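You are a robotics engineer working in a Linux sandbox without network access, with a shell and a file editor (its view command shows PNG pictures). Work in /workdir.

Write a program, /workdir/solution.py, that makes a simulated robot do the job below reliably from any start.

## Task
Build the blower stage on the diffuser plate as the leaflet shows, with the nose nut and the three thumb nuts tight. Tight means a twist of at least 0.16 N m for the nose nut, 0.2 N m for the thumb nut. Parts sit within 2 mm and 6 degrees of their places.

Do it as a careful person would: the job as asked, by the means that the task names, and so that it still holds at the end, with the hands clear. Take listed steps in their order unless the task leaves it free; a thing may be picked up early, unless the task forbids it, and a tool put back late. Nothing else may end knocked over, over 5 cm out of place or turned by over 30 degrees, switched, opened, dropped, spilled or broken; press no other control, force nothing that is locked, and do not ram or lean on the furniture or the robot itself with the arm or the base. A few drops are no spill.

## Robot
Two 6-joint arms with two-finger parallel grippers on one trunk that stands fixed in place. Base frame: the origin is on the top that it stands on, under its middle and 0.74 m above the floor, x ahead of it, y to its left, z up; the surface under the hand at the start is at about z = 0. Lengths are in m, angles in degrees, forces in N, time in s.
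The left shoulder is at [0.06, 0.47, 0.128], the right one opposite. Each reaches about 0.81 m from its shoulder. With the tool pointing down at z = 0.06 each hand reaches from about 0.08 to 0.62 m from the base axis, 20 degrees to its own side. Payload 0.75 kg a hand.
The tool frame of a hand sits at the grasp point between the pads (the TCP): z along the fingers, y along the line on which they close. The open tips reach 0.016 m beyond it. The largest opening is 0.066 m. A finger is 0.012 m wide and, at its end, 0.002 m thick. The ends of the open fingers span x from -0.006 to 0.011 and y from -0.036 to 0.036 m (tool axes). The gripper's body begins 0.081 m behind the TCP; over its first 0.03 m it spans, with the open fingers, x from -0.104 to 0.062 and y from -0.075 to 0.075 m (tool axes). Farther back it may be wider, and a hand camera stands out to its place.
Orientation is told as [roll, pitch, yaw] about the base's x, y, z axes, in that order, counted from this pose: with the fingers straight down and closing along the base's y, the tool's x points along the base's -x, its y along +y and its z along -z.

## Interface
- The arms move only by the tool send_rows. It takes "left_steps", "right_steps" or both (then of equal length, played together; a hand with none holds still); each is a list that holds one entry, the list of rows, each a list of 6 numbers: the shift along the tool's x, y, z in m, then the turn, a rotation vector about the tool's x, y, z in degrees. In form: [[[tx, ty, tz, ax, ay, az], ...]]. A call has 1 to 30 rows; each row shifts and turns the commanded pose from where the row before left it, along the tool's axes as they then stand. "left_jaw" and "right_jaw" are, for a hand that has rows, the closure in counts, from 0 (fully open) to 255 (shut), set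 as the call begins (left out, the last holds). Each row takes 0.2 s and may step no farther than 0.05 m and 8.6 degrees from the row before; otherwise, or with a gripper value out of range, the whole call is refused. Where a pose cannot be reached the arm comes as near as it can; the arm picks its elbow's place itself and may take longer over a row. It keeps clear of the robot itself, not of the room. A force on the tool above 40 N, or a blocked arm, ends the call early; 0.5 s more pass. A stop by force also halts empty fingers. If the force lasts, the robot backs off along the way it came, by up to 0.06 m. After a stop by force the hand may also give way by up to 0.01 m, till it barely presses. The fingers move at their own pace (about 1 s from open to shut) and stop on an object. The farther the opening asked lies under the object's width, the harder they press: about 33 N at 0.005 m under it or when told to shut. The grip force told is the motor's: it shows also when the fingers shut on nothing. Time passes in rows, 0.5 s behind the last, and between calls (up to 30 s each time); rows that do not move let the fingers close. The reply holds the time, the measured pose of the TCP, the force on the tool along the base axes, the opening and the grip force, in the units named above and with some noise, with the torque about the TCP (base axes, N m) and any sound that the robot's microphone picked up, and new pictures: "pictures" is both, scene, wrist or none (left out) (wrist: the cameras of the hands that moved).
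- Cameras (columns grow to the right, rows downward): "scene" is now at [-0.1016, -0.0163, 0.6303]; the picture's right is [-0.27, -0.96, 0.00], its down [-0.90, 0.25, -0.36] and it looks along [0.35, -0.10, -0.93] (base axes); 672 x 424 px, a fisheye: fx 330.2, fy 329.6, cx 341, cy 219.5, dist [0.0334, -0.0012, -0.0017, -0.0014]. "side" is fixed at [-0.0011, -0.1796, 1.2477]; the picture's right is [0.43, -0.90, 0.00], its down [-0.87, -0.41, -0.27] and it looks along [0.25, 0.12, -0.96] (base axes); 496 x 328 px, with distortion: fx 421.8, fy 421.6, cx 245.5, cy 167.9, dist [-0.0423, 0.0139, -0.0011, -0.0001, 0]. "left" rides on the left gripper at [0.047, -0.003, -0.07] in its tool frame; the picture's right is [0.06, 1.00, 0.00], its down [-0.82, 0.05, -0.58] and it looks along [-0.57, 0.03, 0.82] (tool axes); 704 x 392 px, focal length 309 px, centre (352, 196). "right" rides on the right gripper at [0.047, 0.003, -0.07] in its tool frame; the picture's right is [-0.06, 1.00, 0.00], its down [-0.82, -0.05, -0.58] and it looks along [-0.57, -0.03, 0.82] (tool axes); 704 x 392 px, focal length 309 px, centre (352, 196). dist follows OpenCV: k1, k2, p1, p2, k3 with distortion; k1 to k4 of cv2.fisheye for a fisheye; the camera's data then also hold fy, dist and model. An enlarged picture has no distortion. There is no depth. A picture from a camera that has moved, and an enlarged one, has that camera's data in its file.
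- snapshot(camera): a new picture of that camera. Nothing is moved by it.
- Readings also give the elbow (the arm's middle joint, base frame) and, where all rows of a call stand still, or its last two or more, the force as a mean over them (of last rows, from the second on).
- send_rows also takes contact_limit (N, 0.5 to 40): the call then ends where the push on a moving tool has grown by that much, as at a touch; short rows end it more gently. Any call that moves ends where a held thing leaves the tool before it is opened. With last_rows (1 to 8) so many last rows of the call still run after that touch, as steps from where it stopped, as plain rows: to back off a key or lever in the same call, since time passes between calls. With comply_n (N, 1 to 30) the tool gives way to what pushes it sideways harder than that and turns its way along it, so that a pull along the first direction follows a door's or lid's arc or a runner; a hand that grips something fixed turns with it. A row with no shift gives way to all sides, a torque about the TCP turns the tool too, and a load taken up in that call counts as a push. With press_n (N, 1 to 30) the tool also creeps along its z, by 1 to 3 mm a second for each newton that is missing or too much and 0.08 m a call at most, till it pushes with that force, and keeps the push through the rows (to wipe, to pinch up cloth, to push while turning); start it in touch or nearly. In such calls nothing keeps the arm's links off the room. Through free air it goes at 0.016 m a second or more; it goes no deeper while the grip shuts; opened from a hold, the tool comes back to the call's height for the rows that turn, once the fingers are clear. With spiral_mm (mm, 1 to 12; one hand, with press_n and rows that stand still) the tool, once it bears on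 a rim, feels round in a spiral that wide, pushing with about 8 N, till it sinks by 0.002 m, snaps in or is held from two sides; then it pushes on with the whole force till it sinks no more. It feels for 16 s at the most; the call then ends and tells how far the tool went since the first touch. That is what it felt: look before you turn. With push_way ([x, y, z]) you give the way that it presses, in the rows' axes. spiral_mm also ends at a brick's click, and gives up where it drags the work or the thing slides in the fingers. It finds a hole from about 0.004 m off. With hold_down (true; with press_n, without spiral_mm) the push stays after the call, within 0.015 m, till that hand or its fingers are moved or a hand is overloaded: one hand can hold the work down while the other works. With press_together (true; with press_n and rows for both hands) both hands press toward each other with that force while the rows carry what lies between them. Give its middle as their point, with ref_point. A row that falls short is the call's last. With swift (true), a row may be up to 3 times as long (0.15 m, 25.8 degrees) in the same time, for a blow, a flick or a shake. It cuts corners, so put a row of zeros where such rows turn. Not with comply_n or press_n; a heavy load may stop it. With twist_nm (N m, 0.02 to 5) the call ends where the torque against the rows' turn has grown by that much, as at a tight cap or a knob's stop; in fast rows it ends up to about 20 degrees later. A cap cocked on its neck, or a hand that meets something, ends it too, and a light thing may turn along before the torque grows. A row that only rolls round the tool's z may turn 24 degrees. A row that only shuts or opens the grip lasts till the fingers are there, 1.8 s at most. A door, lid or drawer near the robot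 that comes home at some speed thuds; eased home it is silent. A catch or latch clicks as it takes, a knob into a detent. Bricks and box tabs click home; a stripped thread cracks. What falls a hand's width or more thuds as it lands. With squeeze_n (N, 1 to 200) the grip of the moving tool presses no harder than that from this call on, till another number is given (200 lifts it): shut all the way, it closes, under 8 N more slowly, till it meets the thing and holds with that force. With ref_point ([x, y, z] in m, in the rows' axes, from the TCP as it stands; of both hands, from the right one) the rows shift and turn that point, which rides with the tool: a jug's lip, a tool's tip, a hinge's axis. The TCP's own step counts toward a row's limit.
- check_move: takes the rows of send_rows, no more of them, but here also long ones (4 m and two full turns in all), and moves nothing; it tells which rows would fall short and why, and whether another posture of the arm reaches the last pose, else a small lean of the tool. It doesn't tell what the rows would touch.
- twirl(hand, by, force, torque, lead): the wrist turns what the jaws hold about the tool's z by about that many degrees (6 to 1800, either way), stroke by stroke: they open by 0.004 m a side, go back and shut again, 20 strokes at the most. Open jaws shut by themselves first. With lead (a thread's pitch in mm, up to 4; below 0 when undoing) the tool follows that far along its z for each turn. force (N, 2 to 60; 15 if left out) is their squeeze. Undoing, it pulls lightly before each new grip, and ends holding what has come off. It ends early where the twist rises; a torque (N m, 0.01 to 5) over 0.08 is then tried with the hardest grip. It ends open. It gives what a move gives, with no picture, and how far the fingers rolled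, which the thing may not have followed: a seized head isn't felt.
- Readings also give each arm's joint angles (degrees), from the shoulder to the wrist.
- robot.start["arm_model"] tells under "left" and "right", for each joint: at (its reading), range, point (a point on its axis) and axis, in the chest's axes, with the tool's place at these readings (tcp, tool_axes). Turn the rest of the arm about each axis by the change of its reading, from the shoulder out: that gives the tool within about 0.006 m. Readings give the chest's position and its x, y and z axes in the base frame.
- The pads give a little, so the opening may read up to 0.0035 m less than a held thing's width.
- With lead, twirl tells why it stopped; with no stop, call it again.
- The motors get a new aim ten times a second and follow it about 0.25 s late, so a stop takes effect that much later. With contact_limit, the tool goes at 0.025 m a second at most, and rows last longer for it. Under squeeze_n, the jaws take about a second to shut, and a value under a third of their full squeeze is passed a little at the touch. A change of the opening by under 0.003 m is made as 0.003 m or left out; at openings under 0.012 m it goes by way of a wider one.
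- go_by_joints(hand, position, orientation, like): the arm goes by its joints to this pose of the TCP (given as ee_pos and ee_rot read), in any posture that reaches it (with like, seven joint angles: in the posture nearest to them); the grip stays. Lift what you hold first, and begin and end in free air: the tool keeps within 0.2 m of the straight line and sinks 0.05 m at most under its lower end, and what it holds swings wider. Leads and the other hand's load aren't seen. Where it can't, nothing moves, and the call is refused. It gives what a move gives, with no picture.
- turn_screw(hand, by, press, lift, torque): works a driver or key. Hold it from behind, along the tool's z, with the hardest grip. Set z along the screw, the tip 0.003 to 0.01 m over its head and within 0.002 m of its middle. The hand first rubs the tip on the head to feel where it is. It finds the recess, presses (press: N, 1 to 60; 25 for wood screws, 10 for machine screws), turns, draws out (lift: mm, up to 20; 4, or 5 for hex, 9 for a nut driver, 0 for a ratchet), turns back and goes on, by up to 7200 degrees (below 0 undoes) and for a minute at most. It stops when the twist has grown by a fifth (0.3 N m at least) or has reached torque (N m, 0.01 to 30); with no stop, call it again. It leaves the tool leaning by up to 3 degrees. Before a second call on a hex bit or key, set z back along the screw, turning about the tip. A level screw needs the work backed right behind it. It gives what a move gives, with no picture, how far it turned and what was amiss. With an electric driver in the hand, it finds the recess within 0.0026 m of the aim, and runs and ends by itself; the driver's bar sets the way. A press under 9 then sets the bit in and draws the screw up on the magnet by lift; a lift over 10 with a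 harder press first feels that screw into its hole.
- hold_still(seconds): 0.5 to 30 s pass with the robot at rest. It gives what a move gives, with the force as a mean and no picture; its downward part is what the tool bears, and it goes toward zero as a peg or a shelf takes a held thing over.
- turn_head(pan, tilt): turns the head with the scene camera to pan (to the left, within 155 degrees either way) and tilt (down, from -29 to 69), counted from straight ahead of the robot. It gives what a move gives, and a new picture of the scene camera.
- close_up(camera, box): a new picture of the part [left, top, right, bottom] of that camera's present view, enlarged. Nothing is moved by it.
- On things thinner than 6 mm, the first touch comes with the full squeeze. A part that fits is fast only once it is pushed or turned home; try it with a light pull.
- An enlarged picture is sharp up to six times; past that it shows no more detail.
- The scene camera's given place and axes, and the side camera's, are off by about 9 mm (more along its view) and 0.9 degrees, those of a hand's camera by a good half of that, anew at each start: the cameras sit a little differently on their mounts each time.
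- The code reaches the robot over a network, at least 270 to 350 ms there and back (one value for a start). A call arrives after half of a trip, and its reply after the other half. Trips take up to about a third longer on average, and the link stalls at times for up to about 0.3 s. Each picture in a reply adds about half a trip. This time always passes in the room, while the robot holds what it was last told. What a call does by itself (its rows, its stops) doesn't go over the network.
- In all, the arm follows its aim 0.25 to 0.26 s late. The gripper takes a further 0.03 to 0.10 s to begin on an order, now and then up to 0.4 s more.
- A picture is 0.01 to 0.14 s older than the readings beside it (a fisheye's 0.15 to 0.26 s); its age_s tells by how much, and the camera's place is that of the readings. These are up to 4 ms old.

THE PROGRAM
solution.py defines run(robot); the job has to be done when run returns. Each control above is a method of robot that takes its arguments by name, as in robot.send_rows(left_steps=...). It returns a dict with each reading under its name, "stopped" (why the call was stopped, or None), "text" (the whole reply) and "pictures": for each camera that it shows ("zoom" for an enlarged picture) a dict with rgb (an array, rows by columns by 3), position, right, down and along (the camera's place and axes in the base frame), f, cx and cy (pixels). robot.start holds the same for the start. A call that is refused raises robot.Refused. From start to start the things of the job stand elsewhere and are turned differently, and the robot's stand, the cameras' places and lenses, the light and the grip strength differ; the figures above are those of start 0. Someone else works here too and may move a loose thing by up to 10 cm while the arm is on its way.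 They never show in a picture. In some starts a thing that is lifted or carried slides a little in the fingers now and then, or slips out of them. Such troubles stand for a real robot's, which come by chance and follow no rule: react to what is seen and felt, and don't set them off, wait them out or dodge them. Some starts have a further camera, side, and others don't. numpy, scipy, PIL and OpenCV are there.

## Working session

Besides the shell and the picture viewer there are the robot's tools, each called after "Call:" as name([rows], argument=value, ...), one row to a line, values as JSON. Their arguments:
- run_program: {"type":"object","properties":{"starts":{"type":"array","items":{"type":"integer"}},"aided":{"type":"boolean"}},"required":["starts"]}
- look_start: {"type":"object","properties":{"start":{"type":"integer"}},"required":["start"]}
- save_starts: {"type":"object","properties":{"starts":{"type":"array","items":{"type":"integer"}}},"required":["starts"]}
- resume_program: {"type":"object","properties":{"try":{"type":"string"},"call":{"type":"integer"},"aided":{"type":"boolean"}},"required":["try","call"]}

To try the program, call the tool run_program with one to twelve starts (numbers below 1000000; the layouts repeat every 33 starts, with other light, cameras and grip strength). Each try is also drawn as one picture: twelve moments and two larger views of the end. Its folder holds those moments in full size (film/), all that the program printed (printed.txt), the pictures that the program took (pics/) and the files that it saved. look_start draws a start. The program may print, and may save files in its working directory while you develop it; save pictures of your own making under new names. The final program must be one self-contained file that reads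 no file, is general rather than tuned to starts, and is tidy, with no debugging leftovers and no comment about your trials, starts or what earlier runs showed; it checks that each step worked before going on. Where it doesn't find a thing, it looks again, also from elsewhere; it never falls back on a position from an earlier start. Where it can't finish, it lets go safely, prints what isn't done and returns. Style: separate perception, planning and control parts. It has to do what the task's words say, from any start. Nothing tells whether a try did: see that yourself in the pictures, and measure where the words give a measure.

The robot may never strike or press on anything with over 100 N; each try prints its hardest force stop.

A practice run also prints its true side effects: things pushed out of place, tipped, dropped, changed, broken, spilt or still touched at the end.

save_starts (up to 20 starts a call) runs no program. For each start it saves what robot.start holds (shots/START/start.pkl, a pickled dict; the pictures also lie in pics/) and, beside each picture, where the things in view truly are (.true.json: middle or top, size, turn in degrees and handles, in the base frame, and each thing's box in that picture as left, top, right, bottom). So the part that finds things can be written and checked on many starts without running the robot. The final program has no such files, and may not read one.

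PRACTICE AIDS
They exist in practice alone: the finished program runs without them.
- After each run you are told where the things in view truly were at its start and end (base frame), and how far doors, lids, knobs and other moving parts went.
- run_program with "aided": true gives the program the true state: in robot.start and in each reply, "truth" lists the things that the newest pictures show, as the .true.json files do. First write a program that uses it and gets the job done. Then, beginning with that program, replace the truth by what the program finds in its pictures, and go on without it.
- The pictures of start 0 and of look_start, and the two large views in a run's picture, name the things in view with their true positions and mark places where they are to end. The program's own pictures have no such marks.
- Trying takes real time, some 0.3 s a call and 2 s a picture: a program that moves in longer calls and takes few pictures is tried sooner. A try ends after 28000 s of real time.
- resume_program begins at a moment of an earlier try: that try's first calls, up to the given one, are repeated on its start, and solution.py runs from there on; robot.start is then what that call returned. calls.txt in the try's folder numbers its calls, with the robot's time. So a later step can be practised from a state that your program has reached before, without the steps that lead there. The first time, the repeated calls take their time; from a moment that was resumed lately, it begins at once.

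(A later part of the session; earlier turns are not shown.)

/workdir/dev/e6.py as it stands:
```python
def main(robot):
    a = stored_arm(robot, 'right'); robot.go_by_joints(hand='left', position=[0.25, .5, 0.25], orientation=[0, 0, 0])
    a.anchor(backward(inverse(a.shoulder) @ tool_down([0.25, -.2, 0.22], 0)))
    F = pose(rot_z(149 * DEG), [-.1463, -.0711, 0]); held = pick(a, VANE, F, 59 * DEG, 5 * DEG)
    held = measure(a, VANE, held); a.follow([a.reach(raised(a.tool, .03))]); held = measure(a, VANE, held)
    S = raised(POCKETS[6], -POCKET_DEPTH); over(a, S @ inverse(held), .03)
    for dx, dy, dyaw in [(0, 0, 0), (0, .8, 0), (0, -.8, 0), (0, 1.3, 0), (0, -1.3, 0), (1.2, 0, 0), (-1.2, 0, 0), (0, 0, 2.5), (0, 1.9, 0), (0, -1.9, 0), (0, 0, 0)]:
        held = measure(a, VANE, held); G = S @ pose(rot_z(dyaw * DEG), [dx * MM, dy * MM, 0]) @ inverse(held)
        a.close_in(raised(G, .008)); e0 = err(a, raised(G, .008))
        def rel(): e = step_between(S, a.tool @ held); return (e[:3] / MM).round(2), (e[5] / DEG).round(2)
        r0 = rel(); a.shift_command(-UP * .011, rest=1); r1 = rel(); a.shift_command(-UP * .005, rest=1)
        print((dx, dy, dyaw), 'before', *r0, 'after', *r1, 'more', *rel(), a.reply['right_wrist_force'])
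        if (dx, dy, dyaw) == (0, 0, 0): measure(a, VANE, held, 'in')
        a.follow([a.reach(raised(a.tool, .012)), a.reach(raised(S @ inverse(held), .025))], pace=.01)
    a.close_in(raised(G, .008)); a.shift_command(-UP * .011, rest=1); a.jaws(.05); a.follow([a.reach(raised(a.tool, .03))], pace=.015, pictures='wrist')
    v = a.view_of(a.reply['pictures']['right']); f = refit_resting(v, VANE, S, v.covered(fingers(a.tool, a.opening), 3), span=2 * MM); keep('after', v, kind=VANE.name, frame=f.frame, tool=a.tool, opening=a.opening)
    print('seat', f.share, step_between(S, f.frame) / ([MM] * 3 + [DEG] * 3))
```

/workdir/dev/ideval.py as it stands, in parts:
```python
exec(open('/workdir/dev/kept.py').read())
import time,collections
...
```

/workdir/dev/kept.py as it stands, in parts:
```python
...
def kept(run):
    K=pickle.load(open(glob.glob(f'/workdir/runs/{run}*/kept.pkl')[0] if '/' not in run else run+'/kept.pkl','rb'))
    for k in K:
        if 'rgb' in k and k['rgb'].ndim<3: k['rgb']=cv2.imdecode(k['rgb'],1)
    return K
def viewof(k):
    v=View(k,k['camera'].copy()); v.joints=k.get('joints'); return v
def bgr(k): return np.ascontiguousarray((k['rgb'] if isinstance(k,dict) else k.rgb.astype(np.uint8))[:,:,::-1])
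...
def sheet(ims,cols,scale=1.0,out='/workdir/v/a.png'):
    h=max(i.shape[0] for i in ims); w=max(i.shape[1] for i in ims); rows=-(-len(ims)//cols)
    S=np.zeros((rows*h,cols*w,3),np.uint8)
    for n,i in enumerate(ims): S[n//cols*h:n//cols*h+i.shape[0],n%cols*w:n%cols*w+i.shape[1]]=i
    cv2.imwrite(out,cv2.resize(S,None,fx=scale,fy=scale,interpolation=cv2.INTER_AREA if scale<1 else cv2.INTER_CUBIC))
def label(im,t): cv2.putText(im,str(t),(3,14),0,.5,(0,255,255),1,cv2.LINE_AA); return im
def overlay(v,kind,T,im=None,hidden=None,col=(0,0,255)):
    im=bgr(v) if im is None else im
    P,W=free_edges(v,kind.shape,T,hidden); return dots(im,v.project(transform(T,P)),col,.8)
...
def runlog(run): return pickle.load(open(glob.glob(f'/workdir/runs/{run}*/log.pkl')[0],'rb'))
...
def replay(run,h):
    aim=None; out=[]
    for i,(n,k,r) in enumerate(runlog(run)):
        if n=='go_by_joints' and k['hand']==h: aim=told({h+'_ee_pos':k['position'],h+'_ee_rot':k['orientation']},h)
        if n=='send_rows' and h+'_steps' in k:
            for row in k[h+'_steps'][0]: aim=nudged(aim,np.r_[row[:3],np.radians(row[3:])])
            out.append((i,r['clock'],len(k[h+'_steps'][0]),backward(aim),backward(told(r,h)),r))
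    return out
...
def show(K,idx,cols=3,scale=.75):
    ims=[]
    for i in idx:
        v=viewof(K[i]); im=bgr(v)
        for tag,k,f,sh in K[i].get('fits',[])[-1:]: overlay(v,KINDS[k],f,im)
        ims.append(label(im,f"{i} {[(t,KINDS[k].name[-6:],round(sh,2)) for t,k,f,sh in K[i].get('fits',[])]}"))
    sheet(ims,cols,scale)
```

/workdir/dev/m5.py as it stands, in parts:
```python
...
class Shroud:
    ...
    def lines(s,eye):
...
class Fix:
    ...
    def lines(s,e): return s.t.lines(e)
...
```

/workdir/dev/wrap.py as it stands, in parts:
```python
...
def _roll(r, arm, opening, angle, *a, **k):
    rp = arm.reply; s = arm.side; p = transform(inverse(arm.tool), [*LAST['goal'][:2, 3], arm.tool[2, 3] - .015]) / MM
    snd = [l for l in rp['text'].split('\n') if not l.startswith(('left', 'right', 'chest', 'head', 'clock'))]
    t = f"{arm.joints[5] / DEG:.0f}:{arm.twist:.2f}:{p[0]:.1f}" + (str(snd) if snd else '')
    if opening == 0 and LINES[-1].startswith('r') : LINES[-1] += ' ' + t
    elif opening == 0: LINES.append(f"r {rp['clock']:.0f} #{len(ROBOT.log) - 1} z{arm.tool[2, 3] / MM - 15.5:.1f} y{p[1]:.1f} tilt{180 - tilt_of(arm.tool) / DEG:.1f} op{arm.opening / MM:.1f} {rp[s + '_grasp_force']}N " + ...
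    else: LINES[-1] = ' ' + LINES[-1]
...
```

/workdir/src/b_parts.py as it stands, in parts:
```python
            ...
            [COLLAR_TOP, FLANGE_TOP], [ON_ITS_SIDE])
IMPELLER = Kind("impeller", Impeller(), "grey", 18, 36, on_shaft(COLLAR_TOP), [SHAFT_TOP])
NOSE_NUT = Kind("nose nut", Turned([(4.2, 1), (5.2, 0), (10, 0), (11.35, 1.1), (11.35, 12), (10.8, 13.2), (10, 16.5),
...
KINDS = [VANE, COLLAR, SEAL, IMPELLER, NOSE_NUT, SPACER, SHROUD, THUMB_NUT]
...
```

```bash
cd /workdir && grep -v "  id " runs/032_start43/lines.txt | awk '$1>=322 && $1<=375' | cut -c1-170; grep -v "  id " runs/032_start40/lines.txt | awk '$1>420 && $1<=691' | grep -E "MOVE|TROU|search" | cut -c1-170
python3 - <<'EOF'
exec(open('/workdir/dev/kept.py').read())
R=replay('032_start40','right')
for i,t,n,c,q,r in R:
    if 416<=i<=470: print(i,t,n,np.degrees(q).round(2),np.degrees(q-c).round(2),r['right_wrist_force'])
EOF
```

```text
   322 #149   seated True 0.8 [-0.4 -0.1 -0.1  0.   0.   0.2] v 52
   322 #149 MOVE 6 diffuser vane left lean 0 spin 90 w 38 from [-60. 286.] to [-28.  53.  44.] cost 3.0
   339 #153   confirm 0.96 [ 1.2 -0.  -0.1  0.  -0.   0.1] v 53
   348 #159   picked 36.8
   353 #160   sight True [-0.1 -0.1 -0.1] [-0.  -0.1 -0.1]
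   353 #161   held 0.97 [-0.1 -0.3  0.7  0.1 -0.1 -0.2] v 55
   358 #164   sink [-0.5  0.6  5.3] -> [-0.2 -0.2 -5.8 -0.5 -0.  -0.1] aim -6.5
   364 #169   sink [-0.2 -0.2 -5.8] -> [-0.2  0.3 -5.9 -0.7 -0.1  0. ] aim -9.0
   368 #172   seated False 0.2 [-0.4  0.3 -0.  -0.   0.  -2.5] v 56
   371 #174   seated False 0.1 [-0.2  2.   0.  -0.   0.   1.2] v 57
   375 #176   seated True 0.43 [-1.5  0.4 -0.  -0.2 -0.   0. ] v 58
   375 #176 MOVE 7 diffuser vane left lean 22 spin 90 w 38 from [-241.  382.] to [60. -2. 44.] cost 5.7
   446 #233 TROUBLE the left arm was stopped: stopped in row 4 (left hand): the held thing left the tool; the commanded pose is now the measured one
   458 #238 searched 12 [2, 1, 1, 1, 1, 3, 1, 3]
   458 #238 MOVE 10 diffuser vane left lean 12 spin 90 w 38 from [-182.  450.] to [-54. 167.   0.] cost 10.9
   490 #255 MOVE 11 diffuser vane right lean 0 spin 90 w 38 from [-54. 166.] to [ 45. -41.  44.] cost 3.0
   647 #389 MOVE 12 diffuser vane left lean 33 spin 0 w 38 from [-117.  361.] to [-54. 167.   0.] cost 12.7
   678 #405 MOVE 13 diffuser vane right lean 0 spin 270 w 38 from [-57. 168.] to [-58. -18.  44.] cost 3.1
417 707.5 2 [  61.9    14.79  101.92   -1.58   62.7  -101.18] [-0.01  0.56  0.51 -0.02 -0.58  0.04] [-1.7, -2.0, 1.2]
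418 708.5 1 [  61.9    14.82  101.89   -1.25   62.76 -101.24] [ 0.    1.12  0.4  -0.28 -0.81 -0.05] [0.7, 1.4, -0.9]
419 709.5 1 [  61.87   14.81  101.93   -1.14   62.75 -101.32] [-0.03  1.1   0.44 -0.17 -0.94 -0.08] [-0.6, 0.4, -0.6]
420 710.5 1 [  61.86   14.83  101.85   -1.25   63.3  -101.28] [-0.05  1.12  0.36 -0.11 -0.43  0.04] [-1.3, -4.2, -2.0]
421 711.5 1 [  61.85   14.85  101.81   -1.25   63.32 -101.39] [-0.06  1.14  0.31 -0.37 -0.35 -0.11] [-1.2, -2.8, -1.8]
422 712.5 1 [  61.89   14.86  101.78   -0.92   63.39 -101.5 ] [-0.02  1.15  0.29 -0.13 -0.42 -0.12] [0.2, 0.3, 0.1]
423 713.5 1 [  61.88   14.85  101.8    -1.49   63.38 -101.25] [-0.02  1.14  0.32 -0.3  -0.55  0.25] [1.6, 3.0, -0.3]
424 714.5 1 [  61.91   14.82  101.88   -1.19   63.48 -101.36] [ 0.01  1.12  0.39 -0.26 -0.5  -0.1 ] [-0.1, 0.3, -1.2]
425 715.7 2 [  61.88   15.17  101.87   -1.19   63.15 -101.38] [-0.02 -0.79  0.42 -0.   -0.34 -0.02] [-4.5, -8.0, 16.0]
426 716.9 2 [  62.05   13.62  101.86   -1.5    63.13 -101.1 ] [ 0.14  2.3   0.41 -0.31 -0.36  0.25] [3.9, 5.9, -1.0]
428 718.6 2 [  62.09   14.68  101.87   -1.56   62.76 -101.11] [ 0.03  0.46  0.45 -0.05 -0.37 -0.02] [-1.3, -3.1, 1.6]
429 719.6 1 [  62.02   14.64  101.96   -1.69   62.79 -101.12] [-0.07  1.04  0.53  0.15 -0.71 -0.01] [-1.6, -2.7, -1.6]
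430 720.6 1 [  61.98   14.7   101.87   -1.62   63.04 -101.19] [-0.1   1.1   0.44  0.06 -0.43 -0.06] [-1.4, -3.3, -2.1]
431 721.6 1 [  61.99   14.7   101.83   -1.62   63.06 -101.19] [-0.11  1.12  0.38  0.   -0.43 -0.  ] [-1.1, -2.3, -2.0]
432 722.6 1 [  61.97   14.71  101.82   -1.62   63.07 -101.2 ] [-0.1   1.12  0.38 -0.   -0.56 -0.01] [0.8, -0.3, -0.5]
433 723.6 1 [  62.03   14.69  101.85   -1.62   63.06 -101.24] [-0.06  1.11  0.4  -0.25 -0.66 -0.05] [1.1, 1.2, -0.1]
434 724.6 1 [  62.07   14.72  101.83   -1.64   63.15 -101.19] [-0.01  1.12  0.41 -0.02 -0.62  0.05] [0.2, 0.2, -1.0]
435 725.6 1 [  62.08   14.71  101.8    -1.82   63.46 -101.1 ] [ 0.01  1.12  0.36 -0.18 -0.41  0.1 ] [-1.0, -3.0, -1.5]
436 727.0 3 [  62.15   15.23  101.77   -1.93   63.47 -100.87] [ 0.07 -0.8   0.4  -0.11  0.01  0.24] [-7.6, -10.7, 16.6]
437 728.2 2 [  62.22   14.09  101.73   -2.01   62.99 -100.9 ] [ 0.13  2.72  0.38 -0.19 -0.47  0.2 ] [2.3, 3.5, -2.9]
439 729.7 1 [  62.24   15.15  101.7    -2.09   62.77 -100.9 ] [ 0.03  0.82  0.41 -0.08 -0.23 -0.  ] [-3.0, -4.4, -0.9]
440 730.8 1 [  62.27   15.28  101.63   -2.     63.34 -100.82] [ 0.02  1.23  0.35 -0.62 -0.62  0.08] [-0.8, -3.0, -0.7]
441 731.8 1 [  62.26   15.22  101.74   -1.76   63.23 -100.94] [ 0.02  1.16  0.47 -0.4  -0.83 -0.12] [1.1, 1.0, 0.0]
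442 732.8 1 [  62.21   15.23  101.73   -1.65   63.26 -101.04] [-0.03  1.17  0.45 -0.24 -0.64 -0.1 ] [-1.9, -2.6, -0.4]
443 733.8 1 [  62.22   15.24  101.7    -1.65   63.27 -101.03] [-0.03  1.19  0.43 -0.34 -0.75  0.  ] [0.0, -0.6, -0.4]
444 734.8 1 [  62.24   15.29  101.63   -1.67   63.39 -101.  ] [-0.01  1.23  0.36 -0.42 -0.74  0.03] [1.1, 1.1, -0.2]
445 735.8 1 [  62.29   15.27  101.69   -1.67   63.35 -101.05] [ 0.05  1.2   0.42 -0.46 -0.72 -0.05] [1.2, 2.7, -0.6]
446 736.8 1 [  62.25   15.26  101.72   -1.67   63.33 -101.08] [ 0.01  1.21  0.44  0.   -0.73 -0.04] [-0.6, 0.3, -0.4]
447 737.8 1 [  62.23   15.26  101.73   -1.67   63.32 -101.1 ] [-0.01  1.19  0.46 -0.27 -0.78 -0.02] [0.2, 0.2, -0.7]
448 738.8 1 [  62.25   15.26  101.75   -1.67   63.3  -101.09] [ 0.    1.2   0.48 -0.39 -0.87  0.02] [-0.6, 0.9, 0.5]
449 739.8 1 [  62.25   15.26  101.75   -1.67   63.3  -101.09] [ 0.    1.19  0.49 -0.45 -0.92  0.  ] [2.4, 2.7, 1.8]
450 740.8 1 [  62.14   15.26  101.73   -1.45   63.34 -101.39] [-0.1   1.21  0.45 -0.32 -0.95 -0.29] [1.1, 0.3, 0.3]
451 741.8 1 [  62.18   15.26  101.73   -1.45   63.35 -101.26] [-0.07  1.2   0.47 -0.28 -1.06  0.13] [2.3, 3.4, 2.3]
452 743.0 2 [  62.1    15.42  101.53   -1.3    63.74 -101.41] [-0.08 -0.67  0.22  0.15  0.4  -0.15] [-5.9, -11.7, 15.2]
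453 744.2 2 [  62.12   13.71  101.85   -1.48   62.94 -101.24] [-0.07  2.17  0.53 -0.02 -0.39  0.01] [4.2, 7.6, -1.5]
455 745.9 2 [  62.08   14.6   101.92   -1.51   62.59 -101.24] [-0.04  0.35  0.51 -0.04 -0.36  0.01] [-0.8, -1.4, 2.3]
456 746.9 1 [  62.03   14.64  101.91   -1.49   62.97 -101.3 ] [-0.04  1.11  0.43 -0.34 -0.32 -0.06] [-1.2, -1.0, -1.7]
457 747.9 1 [  62.03   14.64  101.91   -1.49   62.97 -101.3 ] [-0.04  1.12  0.42 -0.51 -0.32  0.01] [-1.1, -2.3, -1.3]
458 748.9 1 [  62.09   14.66  101.87   -1.16   63.05 -101.39] [ 0.02  1.13  0.39 -0.27 -0.34 -0.09] [0.1, 0.0, -0.2]
459 749.9 1 [  61.96   14.65  101.87   -1.36   62.92 -101.53] [-0.11  1.14  0.37  0.06 -0.58 -0.13] [1.5, 4.3, 0.9]
460 750.9 1 [  61.95   14.64  101.94   -1.14   62.9  -101.64] [-0.13  1.11  0.46 -0.25 -0.47 -0.1 ] [-1.1, -3.0, -1.1]
461 751.9 1 [  61.98   14.63  101.93   -1.14   62.91 -101.61] [-0.1   1.12  0.43 -0.26 -0.42  0.03] [-0.6, -1.0, -1.0]
462 752.8 1 [  61.98   14.63  101.93   -1.14   62.91 -101.61] [-0.09  1.11  0.45 -0.   -0.52  0.  ] [-0.3, -1.0, -0.2]
463 753.8 1 [  61.99   14.65  101.91   -1.14   62.92 -101.6 ] [-0.09  1.13  0.42  0.01 -0.59 -0.  ] [-0.8, -0.4, -0.5]
464 754.9 1 [  62.     14.64  101.92   -1.14   62.92 -101.59] [-0.08  1.12  0.43 -0.   -0.7   0.01] [0.4, -1.3, -0.6]
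465 755.8 1 [  61.98   14.65  101.9    -1.2    63.22 -101.68] [-0.1   1.13  0.41 -0.07 -0.47 -0.09] [-2.0, -3.5, -1.5]
466 756.8 1 [  61.98   14.65  101.92   -1.07   63.12 -101.64] [-0.1   1.14  0.42 -0.14 -0.08  0.05] [-0.8, -0.2, -0.1]
467 758.2 3 [  61.97   15.17  101.81   -1.14   63.01 -101.71] [-0.01 -0.79  0.31 -0.07 -0.12 -0.07] [-5.1, -8.2, 15.3]
468 759.4 2 [  62.04   13.65  101.88   -1.21   62.81 -101.54] [ 0.05  2.33  0.38 -0.14 -0.3   0.09] [2.4, 4.9, -2.8]
470 761.1 2 [  62.07   14.63  101.81   -1.27   62.6  -101.56] [ 0.03  0.39  0.36 -0.05 -0.2  -0.03] [-0.9, -1.3, 1.3]
```

```bash
cd /workdir && python3 - <<'EOF'
exec(open('/workdir/dev/kept.py').read())
import matplotlib; matplotlib.use('Agg')
EOF
python3 - <<'EOF'
exec(open('/workdir/dev/kept.py').read())
for s in range(33,45):
  for h in ('left','right'):
    R=replay(f'032_start{s}',h); E=np.degrees([q-c for i,t,n,c,q,r in R if n==1 and c is not None and q is not None and not r['stopped']])
    print(s,h[0],len(E),np.percentile(E,5,axis=0)[[0,3,4,5]].round(2),np.percentile(E,95,axis=0)[[0,3,4,5]].round(2))
K=kept('032_start40'); K2=kept('032_start43')
ims=[]
for KK,idx in((K,[90,92,94]),(K2,[56,57,58])):
  for i in idx:
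    v=viewof(KK[i]); im=bgr(v)
    for tag,k,f,sh in KK[i].get('fits',[])[-1:]: overlay(v,KINDS[k],f,im)
    ims.append(label(im,i))
sheet(ims,3,.8)
EOF
```

```text
33 l 260 [-0.08 -0.46 -0.54 -0.22] [0.05 0.15 0.63 0.24]
33 r 216 [-0.08 -0.17 -0.47 -0.22] [0.05 0.34 0.5  0.18]
34 l 118 [-0.09 -0.12 -0.45 -0.16] [0.13 0.28 0.68 0.29]
34 r 234 [-0.11 -0.31 -0.33 -0.19] [0.12 0.15 0.43 0.22]
35 l 161 [-0.05 -0.2  -0.39 -0.23] [0.06 0.15 0.52 0.15]
35 r 216 [-0.07 -0.3  -0.34 -0.22] [0.08 0.13 0.7  0.26]
36 l 114 [-0.08 -0.19 -0.42 -0.22] [0.07 0.23 0.43 0.21]
36 r 203 [-0.09 -0.31 -0.37 -0.21] [0.08 0.14 0.36 0.19]
37 l 203 [-0.07 -0.13 -0.25 -0.18] [0.12 0.22 0.51 0.2 ]
37 r 140 [-0.06 -0.42 -0.59 -0.18] [0.07 0.14 0.48 0.23]
38 l 296 [-0.07 -0.17 -0.58 -0.14] [0.17 0.39 0.61 0.22]
38 r 305 [-0.33 -0.12 -0.83 -0.24] [0.16 0.5  0.75 0.34]
39 l 225 [-0.1  -0.39 -0.38 -0.21] [0.07 0.21 0.55 0.2 ]
39 r 292 [-0.07 -0.32 -0.43 -0.21] [0.07 0.14 0.48 0.16]
40 l 88 [-0.15 -0.41 -0.36 -0.25] [0.23 0.26 0.52 0.33]
40 r 249 [-0.14 -0.5  -0.87 -0.14] [0.09 0.06 0.11 0.13]
41 l 146 [-0.13 -0.26 -0.3  -0.34] [0.14 0.29 0.54 0.16]
41 r 216 [-0.05 -0.3  -0.36 -0.22] [0.08 0.21 0.43 0.2 ]
42 l 222 [-0.11 -0.28 -0.45 -0.15] [0.08 0.27 0.63 0.16]
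42 r 197 [-0.15 -0.35 -0.4  -0.27] [0.13 0.21 0.35 0.26]
43 l 98 [-0.27 -0.24 -0.56 -0.29] [0.07 0.15 0.74 0.25]
43 r 221 [-0.08 -0.21 -0.38 -0.29] [0.09 0.18 0.41 0.22]
44 l 215 [-0.07 -0.15 -0.33 -0.16] [0.06 0.24 0.56 0.23]
44 r 170 [-0.07 -0.31 -0.5  -0.21] [0.06 0.33 0.45 0.11]Traceback (most recent call last):
  File "<stdin>", line 2, in <module>
ModuleNotFoundError: No module named 'matplotlib'
```

View /workdir/v/a.png

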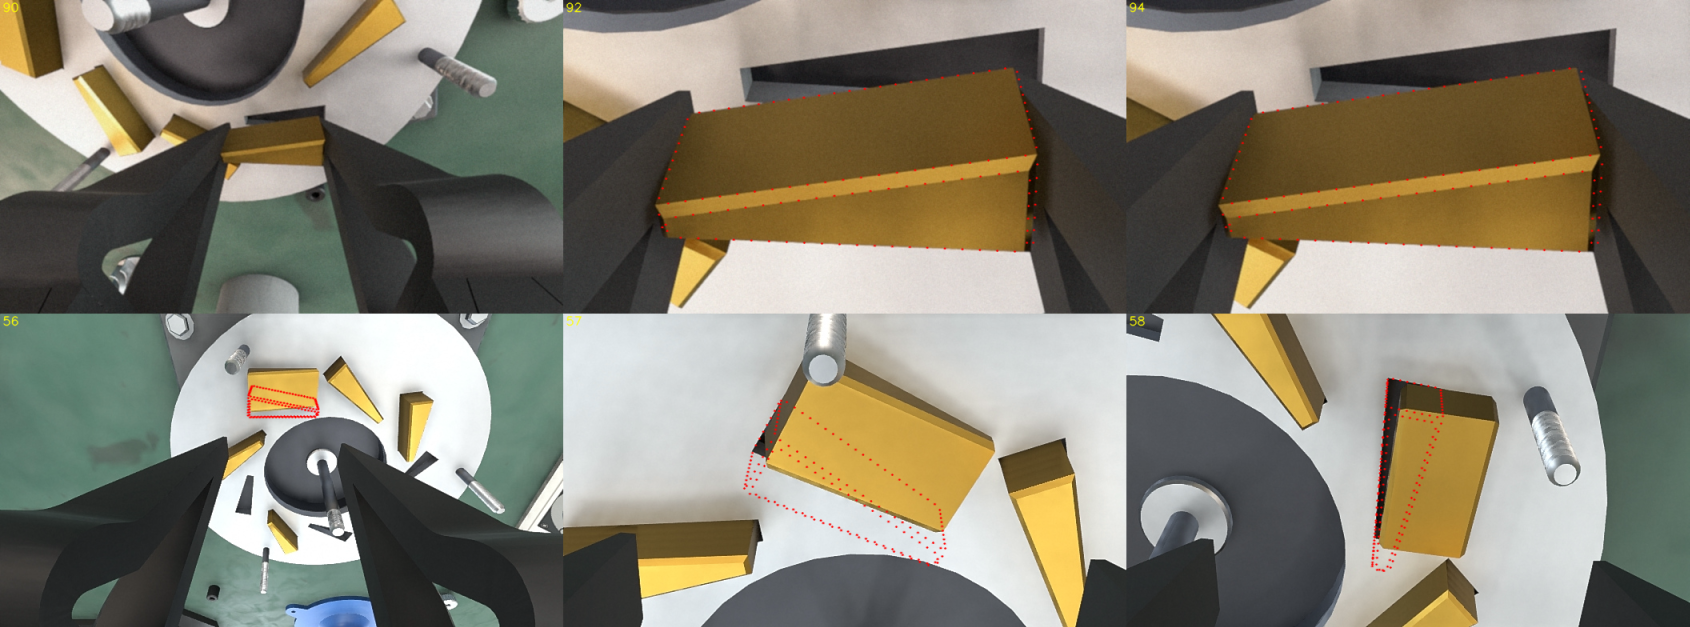

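```bash
cd /workdir && python3 - <<'EOF'
exec(open('/workdir/dev/kept.py').read())
R=replay('032_start40','right')
E=np.array([[t,*np.degrees(q-c),*np.degrees(q)] for i,t,n,c,q,r in R if c is not None and q is not None])
for t0 in range(0,860,40):
    m=(E[:,0]>=t0)&(E[:,0]<t0+40)
    if m.sum()>3: print(t0,m.sum(),'q4',np.percentile(E[m,4],[0,50,100]).round(2),'q5',np.percentile(E[m,5],[0,50,100]).round(2),'q',np.median(E[m,7:],0).round())
import re,collections
S=collections.defaultdict(list)
for f in sorted(glob.glob('runs/03[12]*/lines.txt')):
    kind=None
    for l in open(f):
        w=l.split()
        if 'MOVE' in l: kind=' '.join(w[4:6]) if w[4]!='impeller' else w[4]
        if len(w)>3 and w[2] in('confirm','held'): S[kind,w[2]].append(float(w[3]))
        if len(w)>3 and w[2]=='seated': S[kind,'seated'].append(float(w[4]))
for k in sorted(S): a=np.sort(S[k]); print(k,len(a),a[:6],np.median(a))
for s in range(33,45): print(s,[max(r[h+'_grasp_force'] for n,k,r in runlog(f'032_start{s}')[:300]) for h in('left','right')],end='; ')
EOF
```

```text
40 8 q4 [-0.61 -0.02  0.46] q5 [-0.6  -0.06  0.4 ] q [57.  3. 99. -1. 82.  2.]
80 5 q4 [-0.19 -0.11  0.2 ] q5 [-0.33 -0.1   0.2 ] q [ 22.  14.  70.   4. 103.  34.]
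160 23 q4 [-0.41 -0.01  0.2 ] q5 [-0.31 -0.01  0.69] q [ 51.  15.  99.  -2.  66. -12.]
200 28 q4 [-0.44 -0.    0.42] q5 [-0.42 -0.    0.53] q [ 51.  35.  68.  -3.  78. -12.]
240 17 q4 [-0.38 -0.03  0.18] q5 [-0.78  0.02  0.56] q [ 55.  13. 104.  -2.  63.  32.]
480 8 q4 [-0.32 -0.11  0.03] q5 [-2.26 -0.45  0.29] q [  71.   53.   44.   -2.   86. -108.]
520 38 q4 [-0.65 -0.19  0.  ] q5 [-0.7  -0.44 -0.05] q [ 49.  21.  90.  -3.  69. -54.]
560 36 q4 [-0.61 -0.08  0.06] q5 [-0.76 -0.43  0.03] q [ 49.  21.  89.  -2.  69. -55.]
600 38 q4 [-0.62 -0.02  0.07] q5 [-0.83 -0.32  0.1 ] q [ 49.  22.  89.  -1.  70. -56.]
640 6 q4 [-0.23 -0.09  0.06] q5 [-0.91 -0.04  0.19] q [ 49.  23.  88.  -1.  71. -55.]
680 21 q4 [-0.37 -0.13  0.15] q5 [-0.98 -0.55 -0.21] q [  62.   15.  102.   -2.   63. -101.]
720 37 q4 [-0.62 -0.18  0.15] q5 [-1.06 -0.52  0.4 ] q [  62.   15.  102.   -2.   63. -101.]
760 36 q4 [-0.65 -0.21  0.07] q5 [-0.74 -0.44  0.14] q [  62.   15.  102.   -2.   63. -101.]
800 37 q4 [-0.53 -0.11  0.11] q5 [-0.9  -0.58  0.1 ] q [  61.   15.  101.   -1.   64. -102.]
840 20 q4 [-0.32 -0.26  0.05] q5 [-1.1  -0.87 -0.55] q [  61.   10.   81.   -1.   87. -101.]
('diffuser vane', 'confirm') 135 [0.35 0.36 0.36 0.38 0.38 0.51] 0.86
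('diffuser vane', 'held') 175 [0.36 0.38 0.39 0.6  0.62 0.62] 0.96
('diffuser vane', 'seated') 109 [0.1  0.2  0.43 0.5  0.51 0.54] 0.71
('impeller', 'confirm') 15 [0.5  0.56 0.6  0.62 0.66 0.7 ] 0.73
('impeller', 'held') 19 [0.36 0.41 0.44 0.45 0.46 0.46] 0.62
('impeller', 'seated') 15 [0.46 0.46 0.49 0.49 0.5  0.53] 0.55
('inlet shroud', 'confirm') 22 [0.63 0.7  0.73 0.74 0.74 0.75] 0.77
('inlet shroud', 'held') 21 [0.43 0.63 0.67 0.67 0.68 0.69] 0.71
('inlet shroud', 'seated') 15 [0.59 0.61 0.69 0.71 0.71 0.71] 0.72
('labyrinth seal', 'confirm') 17 [0.53 0.67 0.67 0.72 0.72 0.74] 0.79
('labyrinth seal', 'held') 32 [0.6  0.61 0.64 0.64 0.64 0.65] 0.72
('labyrinth seal', 'seated') 15 [0.46 0.57 0.59 0.6  0.6  0.62] 0.65
('nose nut', 'confirm') 34 [0.49 0.49 0.53 0.55 0.56 0.56] 0.685
('nose nut', 'held') 46 [0.5  0.65 0.67 0.69 0.7  0.7 ] 0.81
('nose nut', 'seated') 15 [0.55 0.55 0.6  0.65 0.65 0.67] 0.68
('shaft collar', 'confirm') 16 [0.62 0.68 0.73 0.77 0.77 0.8 ] 0.87
('shaft collar', 'held') 15 [0.8  0.89 0.9  0.9  0.9  0.9 ] 0.91
('shaft collar', 'seated') 15 [0.35 0.43 0.53 0.53 0.54 0.56] 0.6
('spacer sleeve', 'confirm') 47 [0.7  0.73 0.74 0.75 0.75 0.76] 0.85
('spacer sleeve', 'held') 77 [0.42 0.61 0.61 0.62 0.64 0.64] 0.73
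('spacer sleeve', 'seated') 45 [0.45 0.45 0.52 0.57 0.57 0.6 ] 0.64
('thumb nut', 'confirm') 51 [0.44 0.59 0.61 0.61 0.62 0.62] 0.69
('thumb nut', 'held') 61 [0.77 0.78 0.78 0.78 0.78 0.79] 0.83
('thumb nut', 'seated') 44 [0.59 0.62 0.64 0.65 0.65 0.66] 0.705Traceback (most recent call last):
  File "<stdin>", line 17, in <module>
  File "<stdin>", line 17, in <genexpr>
KeyError: 'left_grasp_force'
```

```bash
cd /workdir && python3 - <<'EOF'
exec(open('/workdir/dev/kept.py').read())
R=replay('032_start40','right')
for i,t,n,c,q,r in R:
    if 255<=i<=282: print(i,t,n,np.degrees(q).round(1),np.degrees(q-c).round(2),r['right_wrist_force'],[l for l in r['text'].split('\n') if not l.startswith(('left', 'right', 'chest', 'head', 'clock'))])
import collections,re
C=collections.Counter()
for s in range(33,45):
    for n,k,r in runlog(f'032_start{s}')[1:]:
        for l in r.get('text','').split('\n'):
            if not l.startswith(('left_', 'right_', 'chest', 'head', 'clock')): C[n,re.sub(r'[-\d.]+','#',l)[:170]]+=1
for k,v in C.most_common(30): print(v,k)
for s in range(33,45): print(s,[max(r.get(h+'_grasp_force',0) for n,k,r in runlog(f'032_start{s}')[:300]) for h in('left','right')],end='; ')
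EOF
```

```text
257 497.5 1 [ -8.9 -32.3 114.7   0.2  95.9  -9. ] [ 0.24  0.25  0.74 -0.06 -0.57  0.13] [1.0, 0.3, 0.3] []
258 504.3 30 [  70.9   51.1   34.3   -2.4   95.2 -107.2] [-0.03 -1.54  4.71 -0.11 -2.26  0.35] [-4.8, -14.7, -2.6] []
259 506.1 5 [  70.9   50.9   40.9   -2.4   88.6 -107.5] [-0.01  1.72  1.85 -0.11 -1.05  0.04] [6.0, 14.8, 1.0] []
260 508.3 4 [  70.7   53.4   43.9   -2.1   84.5 -107.6] [ 0.11  0.7   0.17 -0.32  0.29 -0.  ] [-1.6, -4.9, 1.8] []
261 509.3 1 [  70.7   53.4   43.8   -2.2   83.7 -107.5] [ 0.01  1.65  0.38 -0.07 -0.    0.02] [-3.5, -11.1, -1.9] []
262 510.3 1 [  70.7   53.4   43.9   -2.2   83.6 -107.5] [-0.02  1.46  0.59  0.03 -0.12 -0.02] [-3.1, -7.9, -0.2] []
263 512.2 1 [  70.7   53.4   43.7   -2.4   83.4 -107.6] [-0.03  1.5   0.38 -0.17 -0.33 -0.11] [-3.4, -6.9, 0.2] []
264 513.6 2 [  70.6   53.3   40.    -2.3   87.1 -107.8] [-0.1   3.56  0.8  -0.13 -0.64 -0.22] [0.9, 6.6, -3.8] []
265 520.0 28 [ 49.2  20.   89.8  -3.   68.9 -53.3] [ 0.17  0.41  0.08 -0.12 -0.19  0.31] [1.7, 0.2, 4.2] []
267 521.9 2 [ 49.2  21.2  89.9  -3.   68.6 -53.2] [ 0.02  0.35  0.51 -0.03 -0.25  0.07] [-2.4, -3.7, 0.0] []
268 522.9 1 [ 49.2  21.3  89.8  -3.   68.8 -53.9] [ 0.    1.31  0.32 -0.39 -0.08  0.36] [-1.1, -1.1, -0.7] []
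269 523.9 1 [ 49.3  21.3  89.8  -2.9  68.6 -53.9] [ 0.03  1.33  0.3  -0.36 -0.18  0.  ] [1.0, -0.3, 0.0] []
270 524.9 1 [ 49.3  21.3  89.8  -2.9  68.5 -53.9] [ 0.06  1.29  0.33 -0.07 -0.54  0.04] [-1.8, -0.2, -2.2] []
271 525.9 1 [ 49.3  21.3  89.8  -2.9  68.6 -53.9] [ 0.06  1.3   0.32  0.   -0.57 -0.  ] [-2.0, -0.8, -1.6] []
272 526.9 1 [ 49.2  21.2  89.8  -3.2  68.7 -53.9] [ 0.02  1.24  0.4  -0.26 -0.53 -0.04] [-1.5, -0.9, -1.8] []
273 527.9 1 [ 49.2  21.3  89.8  -2.7  68.8 -54.2] [-0.05  1.31  0.33 -0.12 -0.2  -0.22] [-1.1, -0.4, 0.5] []
274 528.9 1 [ 49.1  21.3  89.8  -2.7  68.7 -54.2] [-0.09  1.29  0.35 -0.17 -0.41 -0.06] [1.5, 1.6, 0.1] []
275 529.9 1 [ 49.2  21.3  89.8  -2.7  68.7 -54.2] [-0.07  1.3   0.35 -0.34 -0.49  0.02] [2.1, 1.6, 0.8] []
276 530.8 1 [ 49.2  21.3  89.9  -2.7  68.6 -54.2] [-0.05  1.28  0.4  -0.07 -0.68  0.05] [3.9, 4.7, 1.1] []
277 531.8 1 [ 49.2  21.2  89.9  -2.7  68.6 -54.2] [-0.04  1.27  0.43  0.   -0.38 -0.  ] [-0.7, 0.5, -0.4] []
278 532.8 1 [ 49.2  21.3  89.9  -2.7  68.6 -54.2] [-0.05  1.28  0.4  -0.   -0.4  -0.01] [-1.2, -0.8, -0.2] []
279 533.8 1 [ 49.2  21.3  89.9  -2.7  68.6 -54.2] [-0.04  1.28  0.4  -0.   -0.53  0.  ] [1.2, -0.4, -1.2] []
280 535.2 3 [ 49.1  21.8  89.7  -2.9  68.5 -54.2] [-0.04 -0.6   0.27 -0.14 -0.05 -0.08] [-3.7, -4.4, 13.3] []
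281 536.4 2 [ 49.   20.6  89.7  -2.9  68.4 -54.4] [-0.18  2.69  0.33 -0.14 -0.14 -0.26] [2.4, 4.3, -3.8] []
5800 ('send_rows', "right joints allow a turn about the tool's z of: [#, #]")
4073 ('send_rows', "left joints allow a turn about the tool's z of: [#, #]")
624 ('close_up', '# times; it has an f, cx and cy of its own')
269 ('send_rows', 'stops so far: #, the hardest at # N')
47 ('check_move', 'every row is in reach')
3 ('send_rows', 'stopped in row # (left hand): the held thing left the tool; the commanded pose is now the measured one')
3 ('send_rows', 'stopped in row # (right hand): the held thing left the tool; the commanded pose is now the measured one')
2 ('check_move', "right hand would fall short: row #, # (row #: the arm would meet the robot's body; short by # m and # degrees; no clear posture reaches the last pose from here; it does w")
2 ('send_rows', 'stopped in row # (right hand): the force on the tool passed its limit at # N (the readings are from after the stop); the commanded pose is now the measured one')
2 ('hold_still', 'stops so far: #, the hardest at # N')
2 ('go_by_joints', 'stops so far: #, the hardest at # N')
1 ('check_move', "left hand would fall short: row #, #, #, #, #, #, #, #, # (row #: the arm would meet the robot's body; short by # m and # degrees; no clear posture reaches the last pose ")
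1 ('check_move', "left hand would fall short: row #, #, #, #, #, #, # (row #: the arm would meet the robot's body; short by # m and # degrees; no clear posture reaches the last pose from h")
1 ('check_move', "left hand would fall short: row #, #, #, #, #, #, #, #, #, #, #, #, # (row #: the arm would meet the robot's body; short by # m and # degrees; no clear posture reaches th")
1 ('check_move', "left hand would fall short: row #, #, #, #, #, #, #, #, #, #, #, #, #, #, #, # (row #: the arm would meet the robot's body; short by # m and # degrees; no clear posture r")
1 ('check_move', "left hand would fall short: row #, #, #, #, #, #, #, #, #, #, #, #, #, #, #, #, # (row #: the arm would meet the robot's body; short by # m and # degrees; no clear postur")
1 ('check_move', "left hand would fall short: row #, #, #, #, #, #, #, #, #, #, #, #, #, #, #, #, #, #, # (row #: the arm would meet the robot's body; short by # m and # degrees; no clear ")
1 ('send_rows', "left hand out of reach, approached as far as the arm can: row # (row #: the arm would meet the robot's body; short by # m and # degrees)")
1 ('send_rows', "right hand out of reach, approached as far as the arm can: row # (row #: the arm would meet the robot's body; short by # m and # degrees)")
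33 [34.0, 33.7]; 34 [33.6, 33.6]; 35 [27.1, 26.3]; 36 [28.1, 27.5]; 37 [33.6, 33.5]; 38 [28.6, 28.5]; 39 [33.8, 33.4]; 40 [21.6, 21.6]; 41 [24.2, 23.5]; 42 [33.7, 33.5]; 43 [33.7, 33.6]; 44 [33.5, 33.5]; 
```

```bash
cd /workdir && grep -v "  id " runs/032_start38/lines.txt | awk '/MOVE.*thumb/{n++} n>=1' | awk '/GIVEN/{exit} 1' | grep -E -A45 "MOVE.*to \[94" | cut -c1-260 | head -48; echo;  grep -v "  id " runs/032_start38/lines.txt | awk '$1>520 && $1<=800' | grep -v "held [01]\.[6-9]" | cut -c1-170
```

```text
  1777 #1030 MOVE 32 thumb nut right lean 0 spin 0 w 26 from [  77. -151.] to [94.  0. 72.] cost 5.6
  1792 #1034   confirm 0.68 [-0.2  0.1  0.   0.   0.   0. ] v 149
  1799 #1039   picked 24.4
  1808 #1041   sight False False False
  1808 #1042   held 0.85 [-0.2 -0.5 -0.4  0.3 -0.4 -0.2] v 151
  1817 #1050   sink [-0.1 -0.2  1.1] -> [  0.9  -0.8 -11.7  -0.9  -1.6  -0.4] aim -6.5
  1822 #1054   sink [  0.9  -0.8 -11.7] -> [  0.8  -0.6 -11.9  -1.   -1.8  -0.3] aim -15.5
r 1826 #1055 z74.6 y0.3 tilt3.9 op24.4 28.5N 154:0.02:0.2
   1829 #1058   fast True [87.0, 86.9, 86.9, 86.9]
                     r 1842 #1064 z79.0 y0.6 tilt4.4 op24.6 28.2N 154:0.03:0.3
  1930 #1123 TROUBLE the thumb nut did not get tight
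  2321 #1201 searched 40 [0, 0, 0, 0, 0, 0, 0, 0]
  2740 #1281 searched 40 [0, 0, 0, 0, 0, 0, 0, 0]

   524 #259   seated True 0.74 [-0.5 -0.2 -0.2  0.  -0.  -0.1] v 73
   524 #259 MOVE 11 diffuser vane left lean -19 spin 0 w 10 from [ 40. 121.] to [-158.  -50.    0.] cost 10.7
   532 #261   confirm 0.38 [ 0.2 -0.2  0.  -0.1 -0.   0.1] v 74
   539 #267   picked 8.1
   551 #274 MOVE 12 diffuser vane left lean 0 spin 270 w 38 from [-157.  -48.] to [48. 37. 44.] cost 3.0
   558 #277   confirm 0.61 [-1.1 -0.1 -0.1  0.  -0.  -9.9] v 75
   566 #283   picked 37.4
   575 #285   sight True [-0.   0.2 -0.2] [-0.1  0.2 -0.2]
   592 #300   sink [-0.5  0.2  4.9] -> [-0.6 -0.  -1.4  0.8  0.4  0.3] aim -6.5
   601 #309   sink [-0.5 -1.5  5.3] -> [-0.2 -1.3 -0.4 -0.5 -0.1  0.1] aim -6.5
   610 #317   sink [-0.4  0.5  6.2] -> [ 0.   0.8 -0.1 -0.2 -0.5  0.2] aim -6.5
   627 #333   sink [-0.7 -0.1  5.6] -> [ 0.4  0.4  0.8 -0.3 -1.4 -0. ] aim -6.5
   634 #339   sink [-1.5 -0.8  6.1] -> [-1.3 -0.7  0.6 -0.9 -0.9 -0. ] aim -6.5
   640 #345   sink [-0.  -0.3  1.9] -> [ 0.5 -0.2  1.2 -0.8 -1.   0.1] aim -6.5
   647 #351   sink [ 0.4 -1.9  2.4] -> [ 0.5 -1.7  1.  -1.1 -1.3 -0.1] aim -6.5
   653 #356   sink [-2.9  0.5 10.4] -> [-2.2  1.   1.1 -0.2 -0.9  0. ] aim -6.5
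   659 #361   sink [-2.1 -1.7  7.8] -> [-1.6 -1.4  1.1 -1.3 -1.2 -0.2] aim -6.5
   666 #368   sink [0.3 1.  4.9] -> [ 0.8  1.4  1.1 -1.  -1.4 -0.3] aim -6.5
   667 #370 TROUBLE the diffuser vane did not go in
   680 #377 MOVE 13 diffuser vane left lean 0 spin 90 w 38 from [-187.  129.] to [48. 37. 44.] cost 3.1
   690 #381   confirm 0.36 [ 2.6 -0.3 -0.  -0.   0.   0.3] v 88
   698 #387   picked 37.4
   702 #388   sight True [ 0.1  0.4 -0.2] [ 0.1  0.3 -0.2]
   702 #389   held 0.39 [ -0.1  -5.1   1.3 -10.    0.1  -0. ] v 90
   713 #397   sink [-1.  -0.9  5.7] -> [-1.3 -1.   1.7 -0.   0.8 -0.2] aim -6.5
   714 #399   held 0.38 [ -0.1  -9.2   6.3 -14.9  -0.5  -0.3] v 91
   726 #409   sink [-1.4 -2.2  9. ] -> [ -2.1  -2.    6.4 -12.    0.2  -0.3] aim -6.5
   727 #411   held 0.36 [-0.2 -4.6 -1.6  0.4  0.1  0. ] v 92
   743 #425   sink [-2.2 -0.8  9.4] -> [-2.6 -1.6  4.8 -9.4  0.6 -0.1] aim -6.5
   745 #427 TROUBLE the diffuser vane was not made out in the fingers
   758 #434 MOVE 14 diffuser vane right lean -12 spin 270 w 38 from [-231. -123.] to [48. 37. 44.] cost 3.8
   771 #437 TROUBLE the diffuser vane was not made out from close by
   771 #437 searched 12 [1, 1, 1, 1, 1, 3, 1, 3]
   771 #437 MOVE 16 diffuser vane left lean -12 spin 270 w 38 from [-241. -138.] to [48. 37. 44.] cost 4.1
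   786 #442   confirm 0.94 [-0.1  0.4  0.  -0.  -0.   0.1] v 95
   793 #448   picked 37.0
```

```bash
cd /workdir && python3 - <<'EOF'
exec(open('/workdir/dev/kept.py').read())
K=kept('032_start38'); show(K,[74,75,77,88,90,151],3,.8)
R=replay('032_start38','right')
for i,t,n,c,q,r in R:
    if 1041<=i<=1075: print(i,t,n,np.degrees(q).round(1),np.degrees(q-c).round(2),r['right_wrist_force'],r['right_opening'])
EOF
grep -n "confirm 0.[3-5]" runs/032*/lines.txt | cut -c1-120 | head -30
```

```text
1041 1807.7 7 [  53.9   49.    33.4   -1.6   92.9 -155. ] [-0.31  2.8   0.31  0.22 -0.28  0.03] [9.4, 12.3, 2.8] 0.0244
1043 1809.7 2 [  53.7   49.8   34.4   -1.3   91.7 -155. ] [-0.21  0.12  1.55  0.26 -1.16 -0.04] [2.7, 2.9, 3.3] 0.0244
1044 1810.8 1 [  53.6   49.8   34.7   -0.6   91.7 -154.9] [-0.05  1.5   0.72 -0.01 -0.69  0.08] [3.8, 5.3, 3.9] 0.0244
1045 1811.9 1 [  53.6   49.8   34.7   -0.5   91.8 -155. ] [-0.06  1.53  0.65  0.04 -0.44 -0.  ] [-4.6, -5.2, -3.3] 0.0244
1046 1813.0 1 [  53.6   50.1   33.8   -0.5   92.5 -155. ] [-0.11  1.8  -0.23  0.05  0.32 -0.05] [-9.5, -13.5, -4.4] 0.0244
1047 1814.0 1 [  53.6   50.    33.9   -0.5   92.4 -155. ] [-0.09  1.7  -0.   -0.01 -0.51  0.02] [4.7, 8.0, 2.5] 0.0244
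1048 1815.0 1 [  53.6   50.1   33.9   -0.4   92.5 -155. ] [-0.11  1.79 -0.11  0.04 -0.37 -0.01] [4.8, 6.7, 1.9] 0.0244
1049 1816.1 1 [  53.6   50.    34.3   -0.4   92.4 -155. ] [-0.11  1.67  0.3   0.08 -0.57  0.02] [5.2, 7.2, 2.1] 0.0244
1050 1817.3 2 [  53.5   51.2   34.3    0.1   92.  -155. ] [-0.08  0.75  0.53  0.43 -0.38 -0.04] [-8.7, -11.0, -0.7] 0.0246
1051 1818.4 1 [  53.5   51.4   34.     0.1   92.3 -155. ] [-0.02  0.05  0.15  0.04  0.26 -0.02] [-15.2, -18.5, 5.9] 0.0246
1052 1819.4 1 [  53.5   51.4   33.9    0.1   92.3 -155.1] [-0.03 -0.1   0.12  0.05  0.25 -0.13] [-13.5, -18.0, 7.6] 0.0246
1053 1820.5 1 [  53.4   51.5   33.8    0.2   92.4 -155.2] [-0.05 -0.14 -0.12  0.09  0.45 -0.15] [-5.6, -7.5, 15.0] 0.0246
1054 1821.5 1 [  53.4   51.5   33.8    0.3   92.4 -155.2] [-0.1  -0.36 -0.02  0.18  0.35 -0.19] [-6.3, -8.0, 13.1] 0.0246
1055 1825.7 16 [ 53.3  52.5  33.1   0.3  92.5 154.4] [-0.23  0.65 -0.78  0.21  0.46 -0.64] [-7.1, -10.4, 6.6] 0.0244
1056 1826.7 1 [ 53.3  52.7  32.6   0.3  92.8 154.6] [0.   1.78 0.05 0.04 0.33 0.2 ] [-0.7, -1.0, 2.8] 0.0244
1057 1828.0 2 [ 53.3  52.8  32.4   0.4  92.9 154.6] [-0.    3.84  0.27  0.09  0.15  0.  ] [6.2, 8.8, -5.2] 0.0244
1058 1829.1 1 [ 53.2  52.6  32.9   0.5  92.6 154.7] [-0.04  1.28  0.99  0.04 -0.34  0.06] [7.3, 8.9, 10.5] 0.0244
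1059 1833.6 16 [  53.    53.3   31.5    0.8   93.1 -154.6] [-0.22  2.03 -0.45  0.39  0.2   0.38] [-4.4, -3.7, -0.8] 0.0345
1060 1834.8 1 [  53.    53.2   31.1    0.7   93.5 -155.1] [-0.22  3.77 -0.85  0.33  0.52 -0.13] [8.5, 11.7, 1.5] 0.0345
1061 1836.0 1 [  52.9   53.4   30.     1.3   94.7 -155.1] [-0.17  1.76 -0.59  0.11  0.13 -0.  ] [-7.3, -9.0, -1.9] 0.0345
1062 1837.2 1 [  52.8   53.4   30.2    1.8   95.2 -155.1] [-0.22  1.72 -0.38  0.19 -0.14  0.02] [-5.6, -6.9, -1.4] 0.0345
1063 1838.2 1 [  52.8   53.4   30.3    1.8   95.2 -155.1] [-0.24  1.7  -0.33  0.3  -0.02 -0.02] [-4.6, -6.4, -1.8] 0.0345
1064 1842.5 16 [ 52.8  53.2  30.8   1.7  94.3 154. ] [-0.27  1.57  0.16  0.2  -0.85 -0.94] [12.4, 16.1, 9.5] 0.0246
1065 1847.2 16 [  52.8   53.6   29.4    1.7   96.  -154.3] [-0.25  1.94 -1.25  0.24  0.77  0.64] [-5.8, -8.1, -1.0] 0.0345
1066 1848.2 1 [  52.8   55.2   28.     1.9   96.4 -154.5] [-0.05  1.72 -0.86  0.12  0.46 -0.22] [-11.3, -15.0, -2.7] 0.0345
1067 1855.8 16 [ 50.7  55.   29.    0.6  96.  -33.4] [  -2.07    1.48    0.12   -1.09   -0.01 -188.4 ] [8.0, 9.8, 4.3] 0.0
1070 1860.0 1 [ 49.8  55.2  28.5  -0.3  96.5 -33.6] [-0.93  1.87 -0.26 -0.81  0.74 -0.22] [-5.9, -14.0, -3.9] 0.0462
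1071 1862.5 7 [  49.8   55.    28.    -0.1   96.1 -153.3] [-0.91  1.62 -0.72 -0.7   0.32  1.74] [0.6, -6.9, -1.0] 0.035
1072 1863.7 1 [  49.6   54.8   28.4   -0.2   95.8 -154.3] [-1.14  1.42 -0.33 -0.72  0.04  0.7 ] [12.5, 6.7, 7.3] 0.0451
1073 1865.2 2 [  49.8   54.8   28.4    0.2   95.5 -154.3] [-0.98  1.42 -0.3  -0.31 -0.31  0.69] [13.0, 9.5, 4.7] 0.0352
1074 1866.4 1 [  49.5   54.1   29.8   -0.1   94.9 -154.5] [-1.23  0.72  1.05 -0.62 -0.92  0.51] [16.2, 11.2, 9.3] 0.0455
1075 1867.8 2 [  49.8   54.3   29.2   -0.    95.3 -154.5] [-0.94  0.99  0.5  -0.58 -0.54  0.51] [0.3, -6.5, -2.8] 0.0341
runs/032_start34/lines.txt:92:   576 #257   confirm 0.38 [ 1.  -1.1  0.2  0.  -0.   0.6] v 84
runs/032_start34/lines.txt:140:   878 #435   confirm 0.56 [ 1.1 -1.  -0.1  0.   0.   0. ] v 107
runs/032_start34/lines.txt:218:  1334 #687   confirm 0.59 [-0.2 -0.2  0.1  0.   0.   0. ] v 135
runs/032_start35/lines.txt:142:   704 #384   confirm 0.53 [ 1.3 -0.5 -0.1  0.   0.   0. ] v 90
runs/032_start38/lines.txt:95:   532 #261   confirm 0.38 [ 0.2 -0.2  0.  -0.1 -0.   0.1] v 74
runs/032_start38/lines.txt:124:   690 #381   confirm 0.36 [ 2.6 -0.3 -0.  -0.   0.   0.3] v 88
runs/032_start38/lines.txt:186:  1036 #586   confirm 0.58 [ 0.3 -1.1 -0.1  0.   0.   0. ] v 118
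runs/032_start40/lines.txt:75:   389 #196   confirm 0.51 [-1.2  0.1  0.1 -0.  -0.  -0.2] v 68
runs/032_start41/lines.txt:77:   402 #207   confirm 0.36 [-0.5  2.2  0.  -0.   0.  -0.6] v 68
runs/032_start41/lines.txt:100:   518 #268   confirm 0.35 [ 1.4 -0.5  0.1 -0.  -0.  -0.3] v 79
runs/032_start41/lines.txt:128:   676 #358   confirm 0.56 [ 1.  -0.4  0.2  0.   0.   0. ] v 92
runs/032_start41/lines.txt:140:   764 #410   confirm 0.56 [ 0.1  0.4 -0.2 -0.4 -0.  -0. ] v 98
runs/032_start41/lines.txt:144:   790 #426   confirm 0.57 [-1.   0.4 -0.1  0.   0.   0. ] v 100
runs/032_start42/lines.txt:144:   736 #424   confirm 0.5 [ 0.9 -0.8  0.2  0.   0.   0. ] v 97
runs/032_start42/lines.txt:160:   842 #491   confirm 0.58 [-3.6 -0.2 -0.1  0.   0.   0. ] v 105
runs/032_start43/lines.txt:47:   247 #106   confirm 0.52 [ 0.5  0.   0.3 -0.  -0.   0.1] v 45
```

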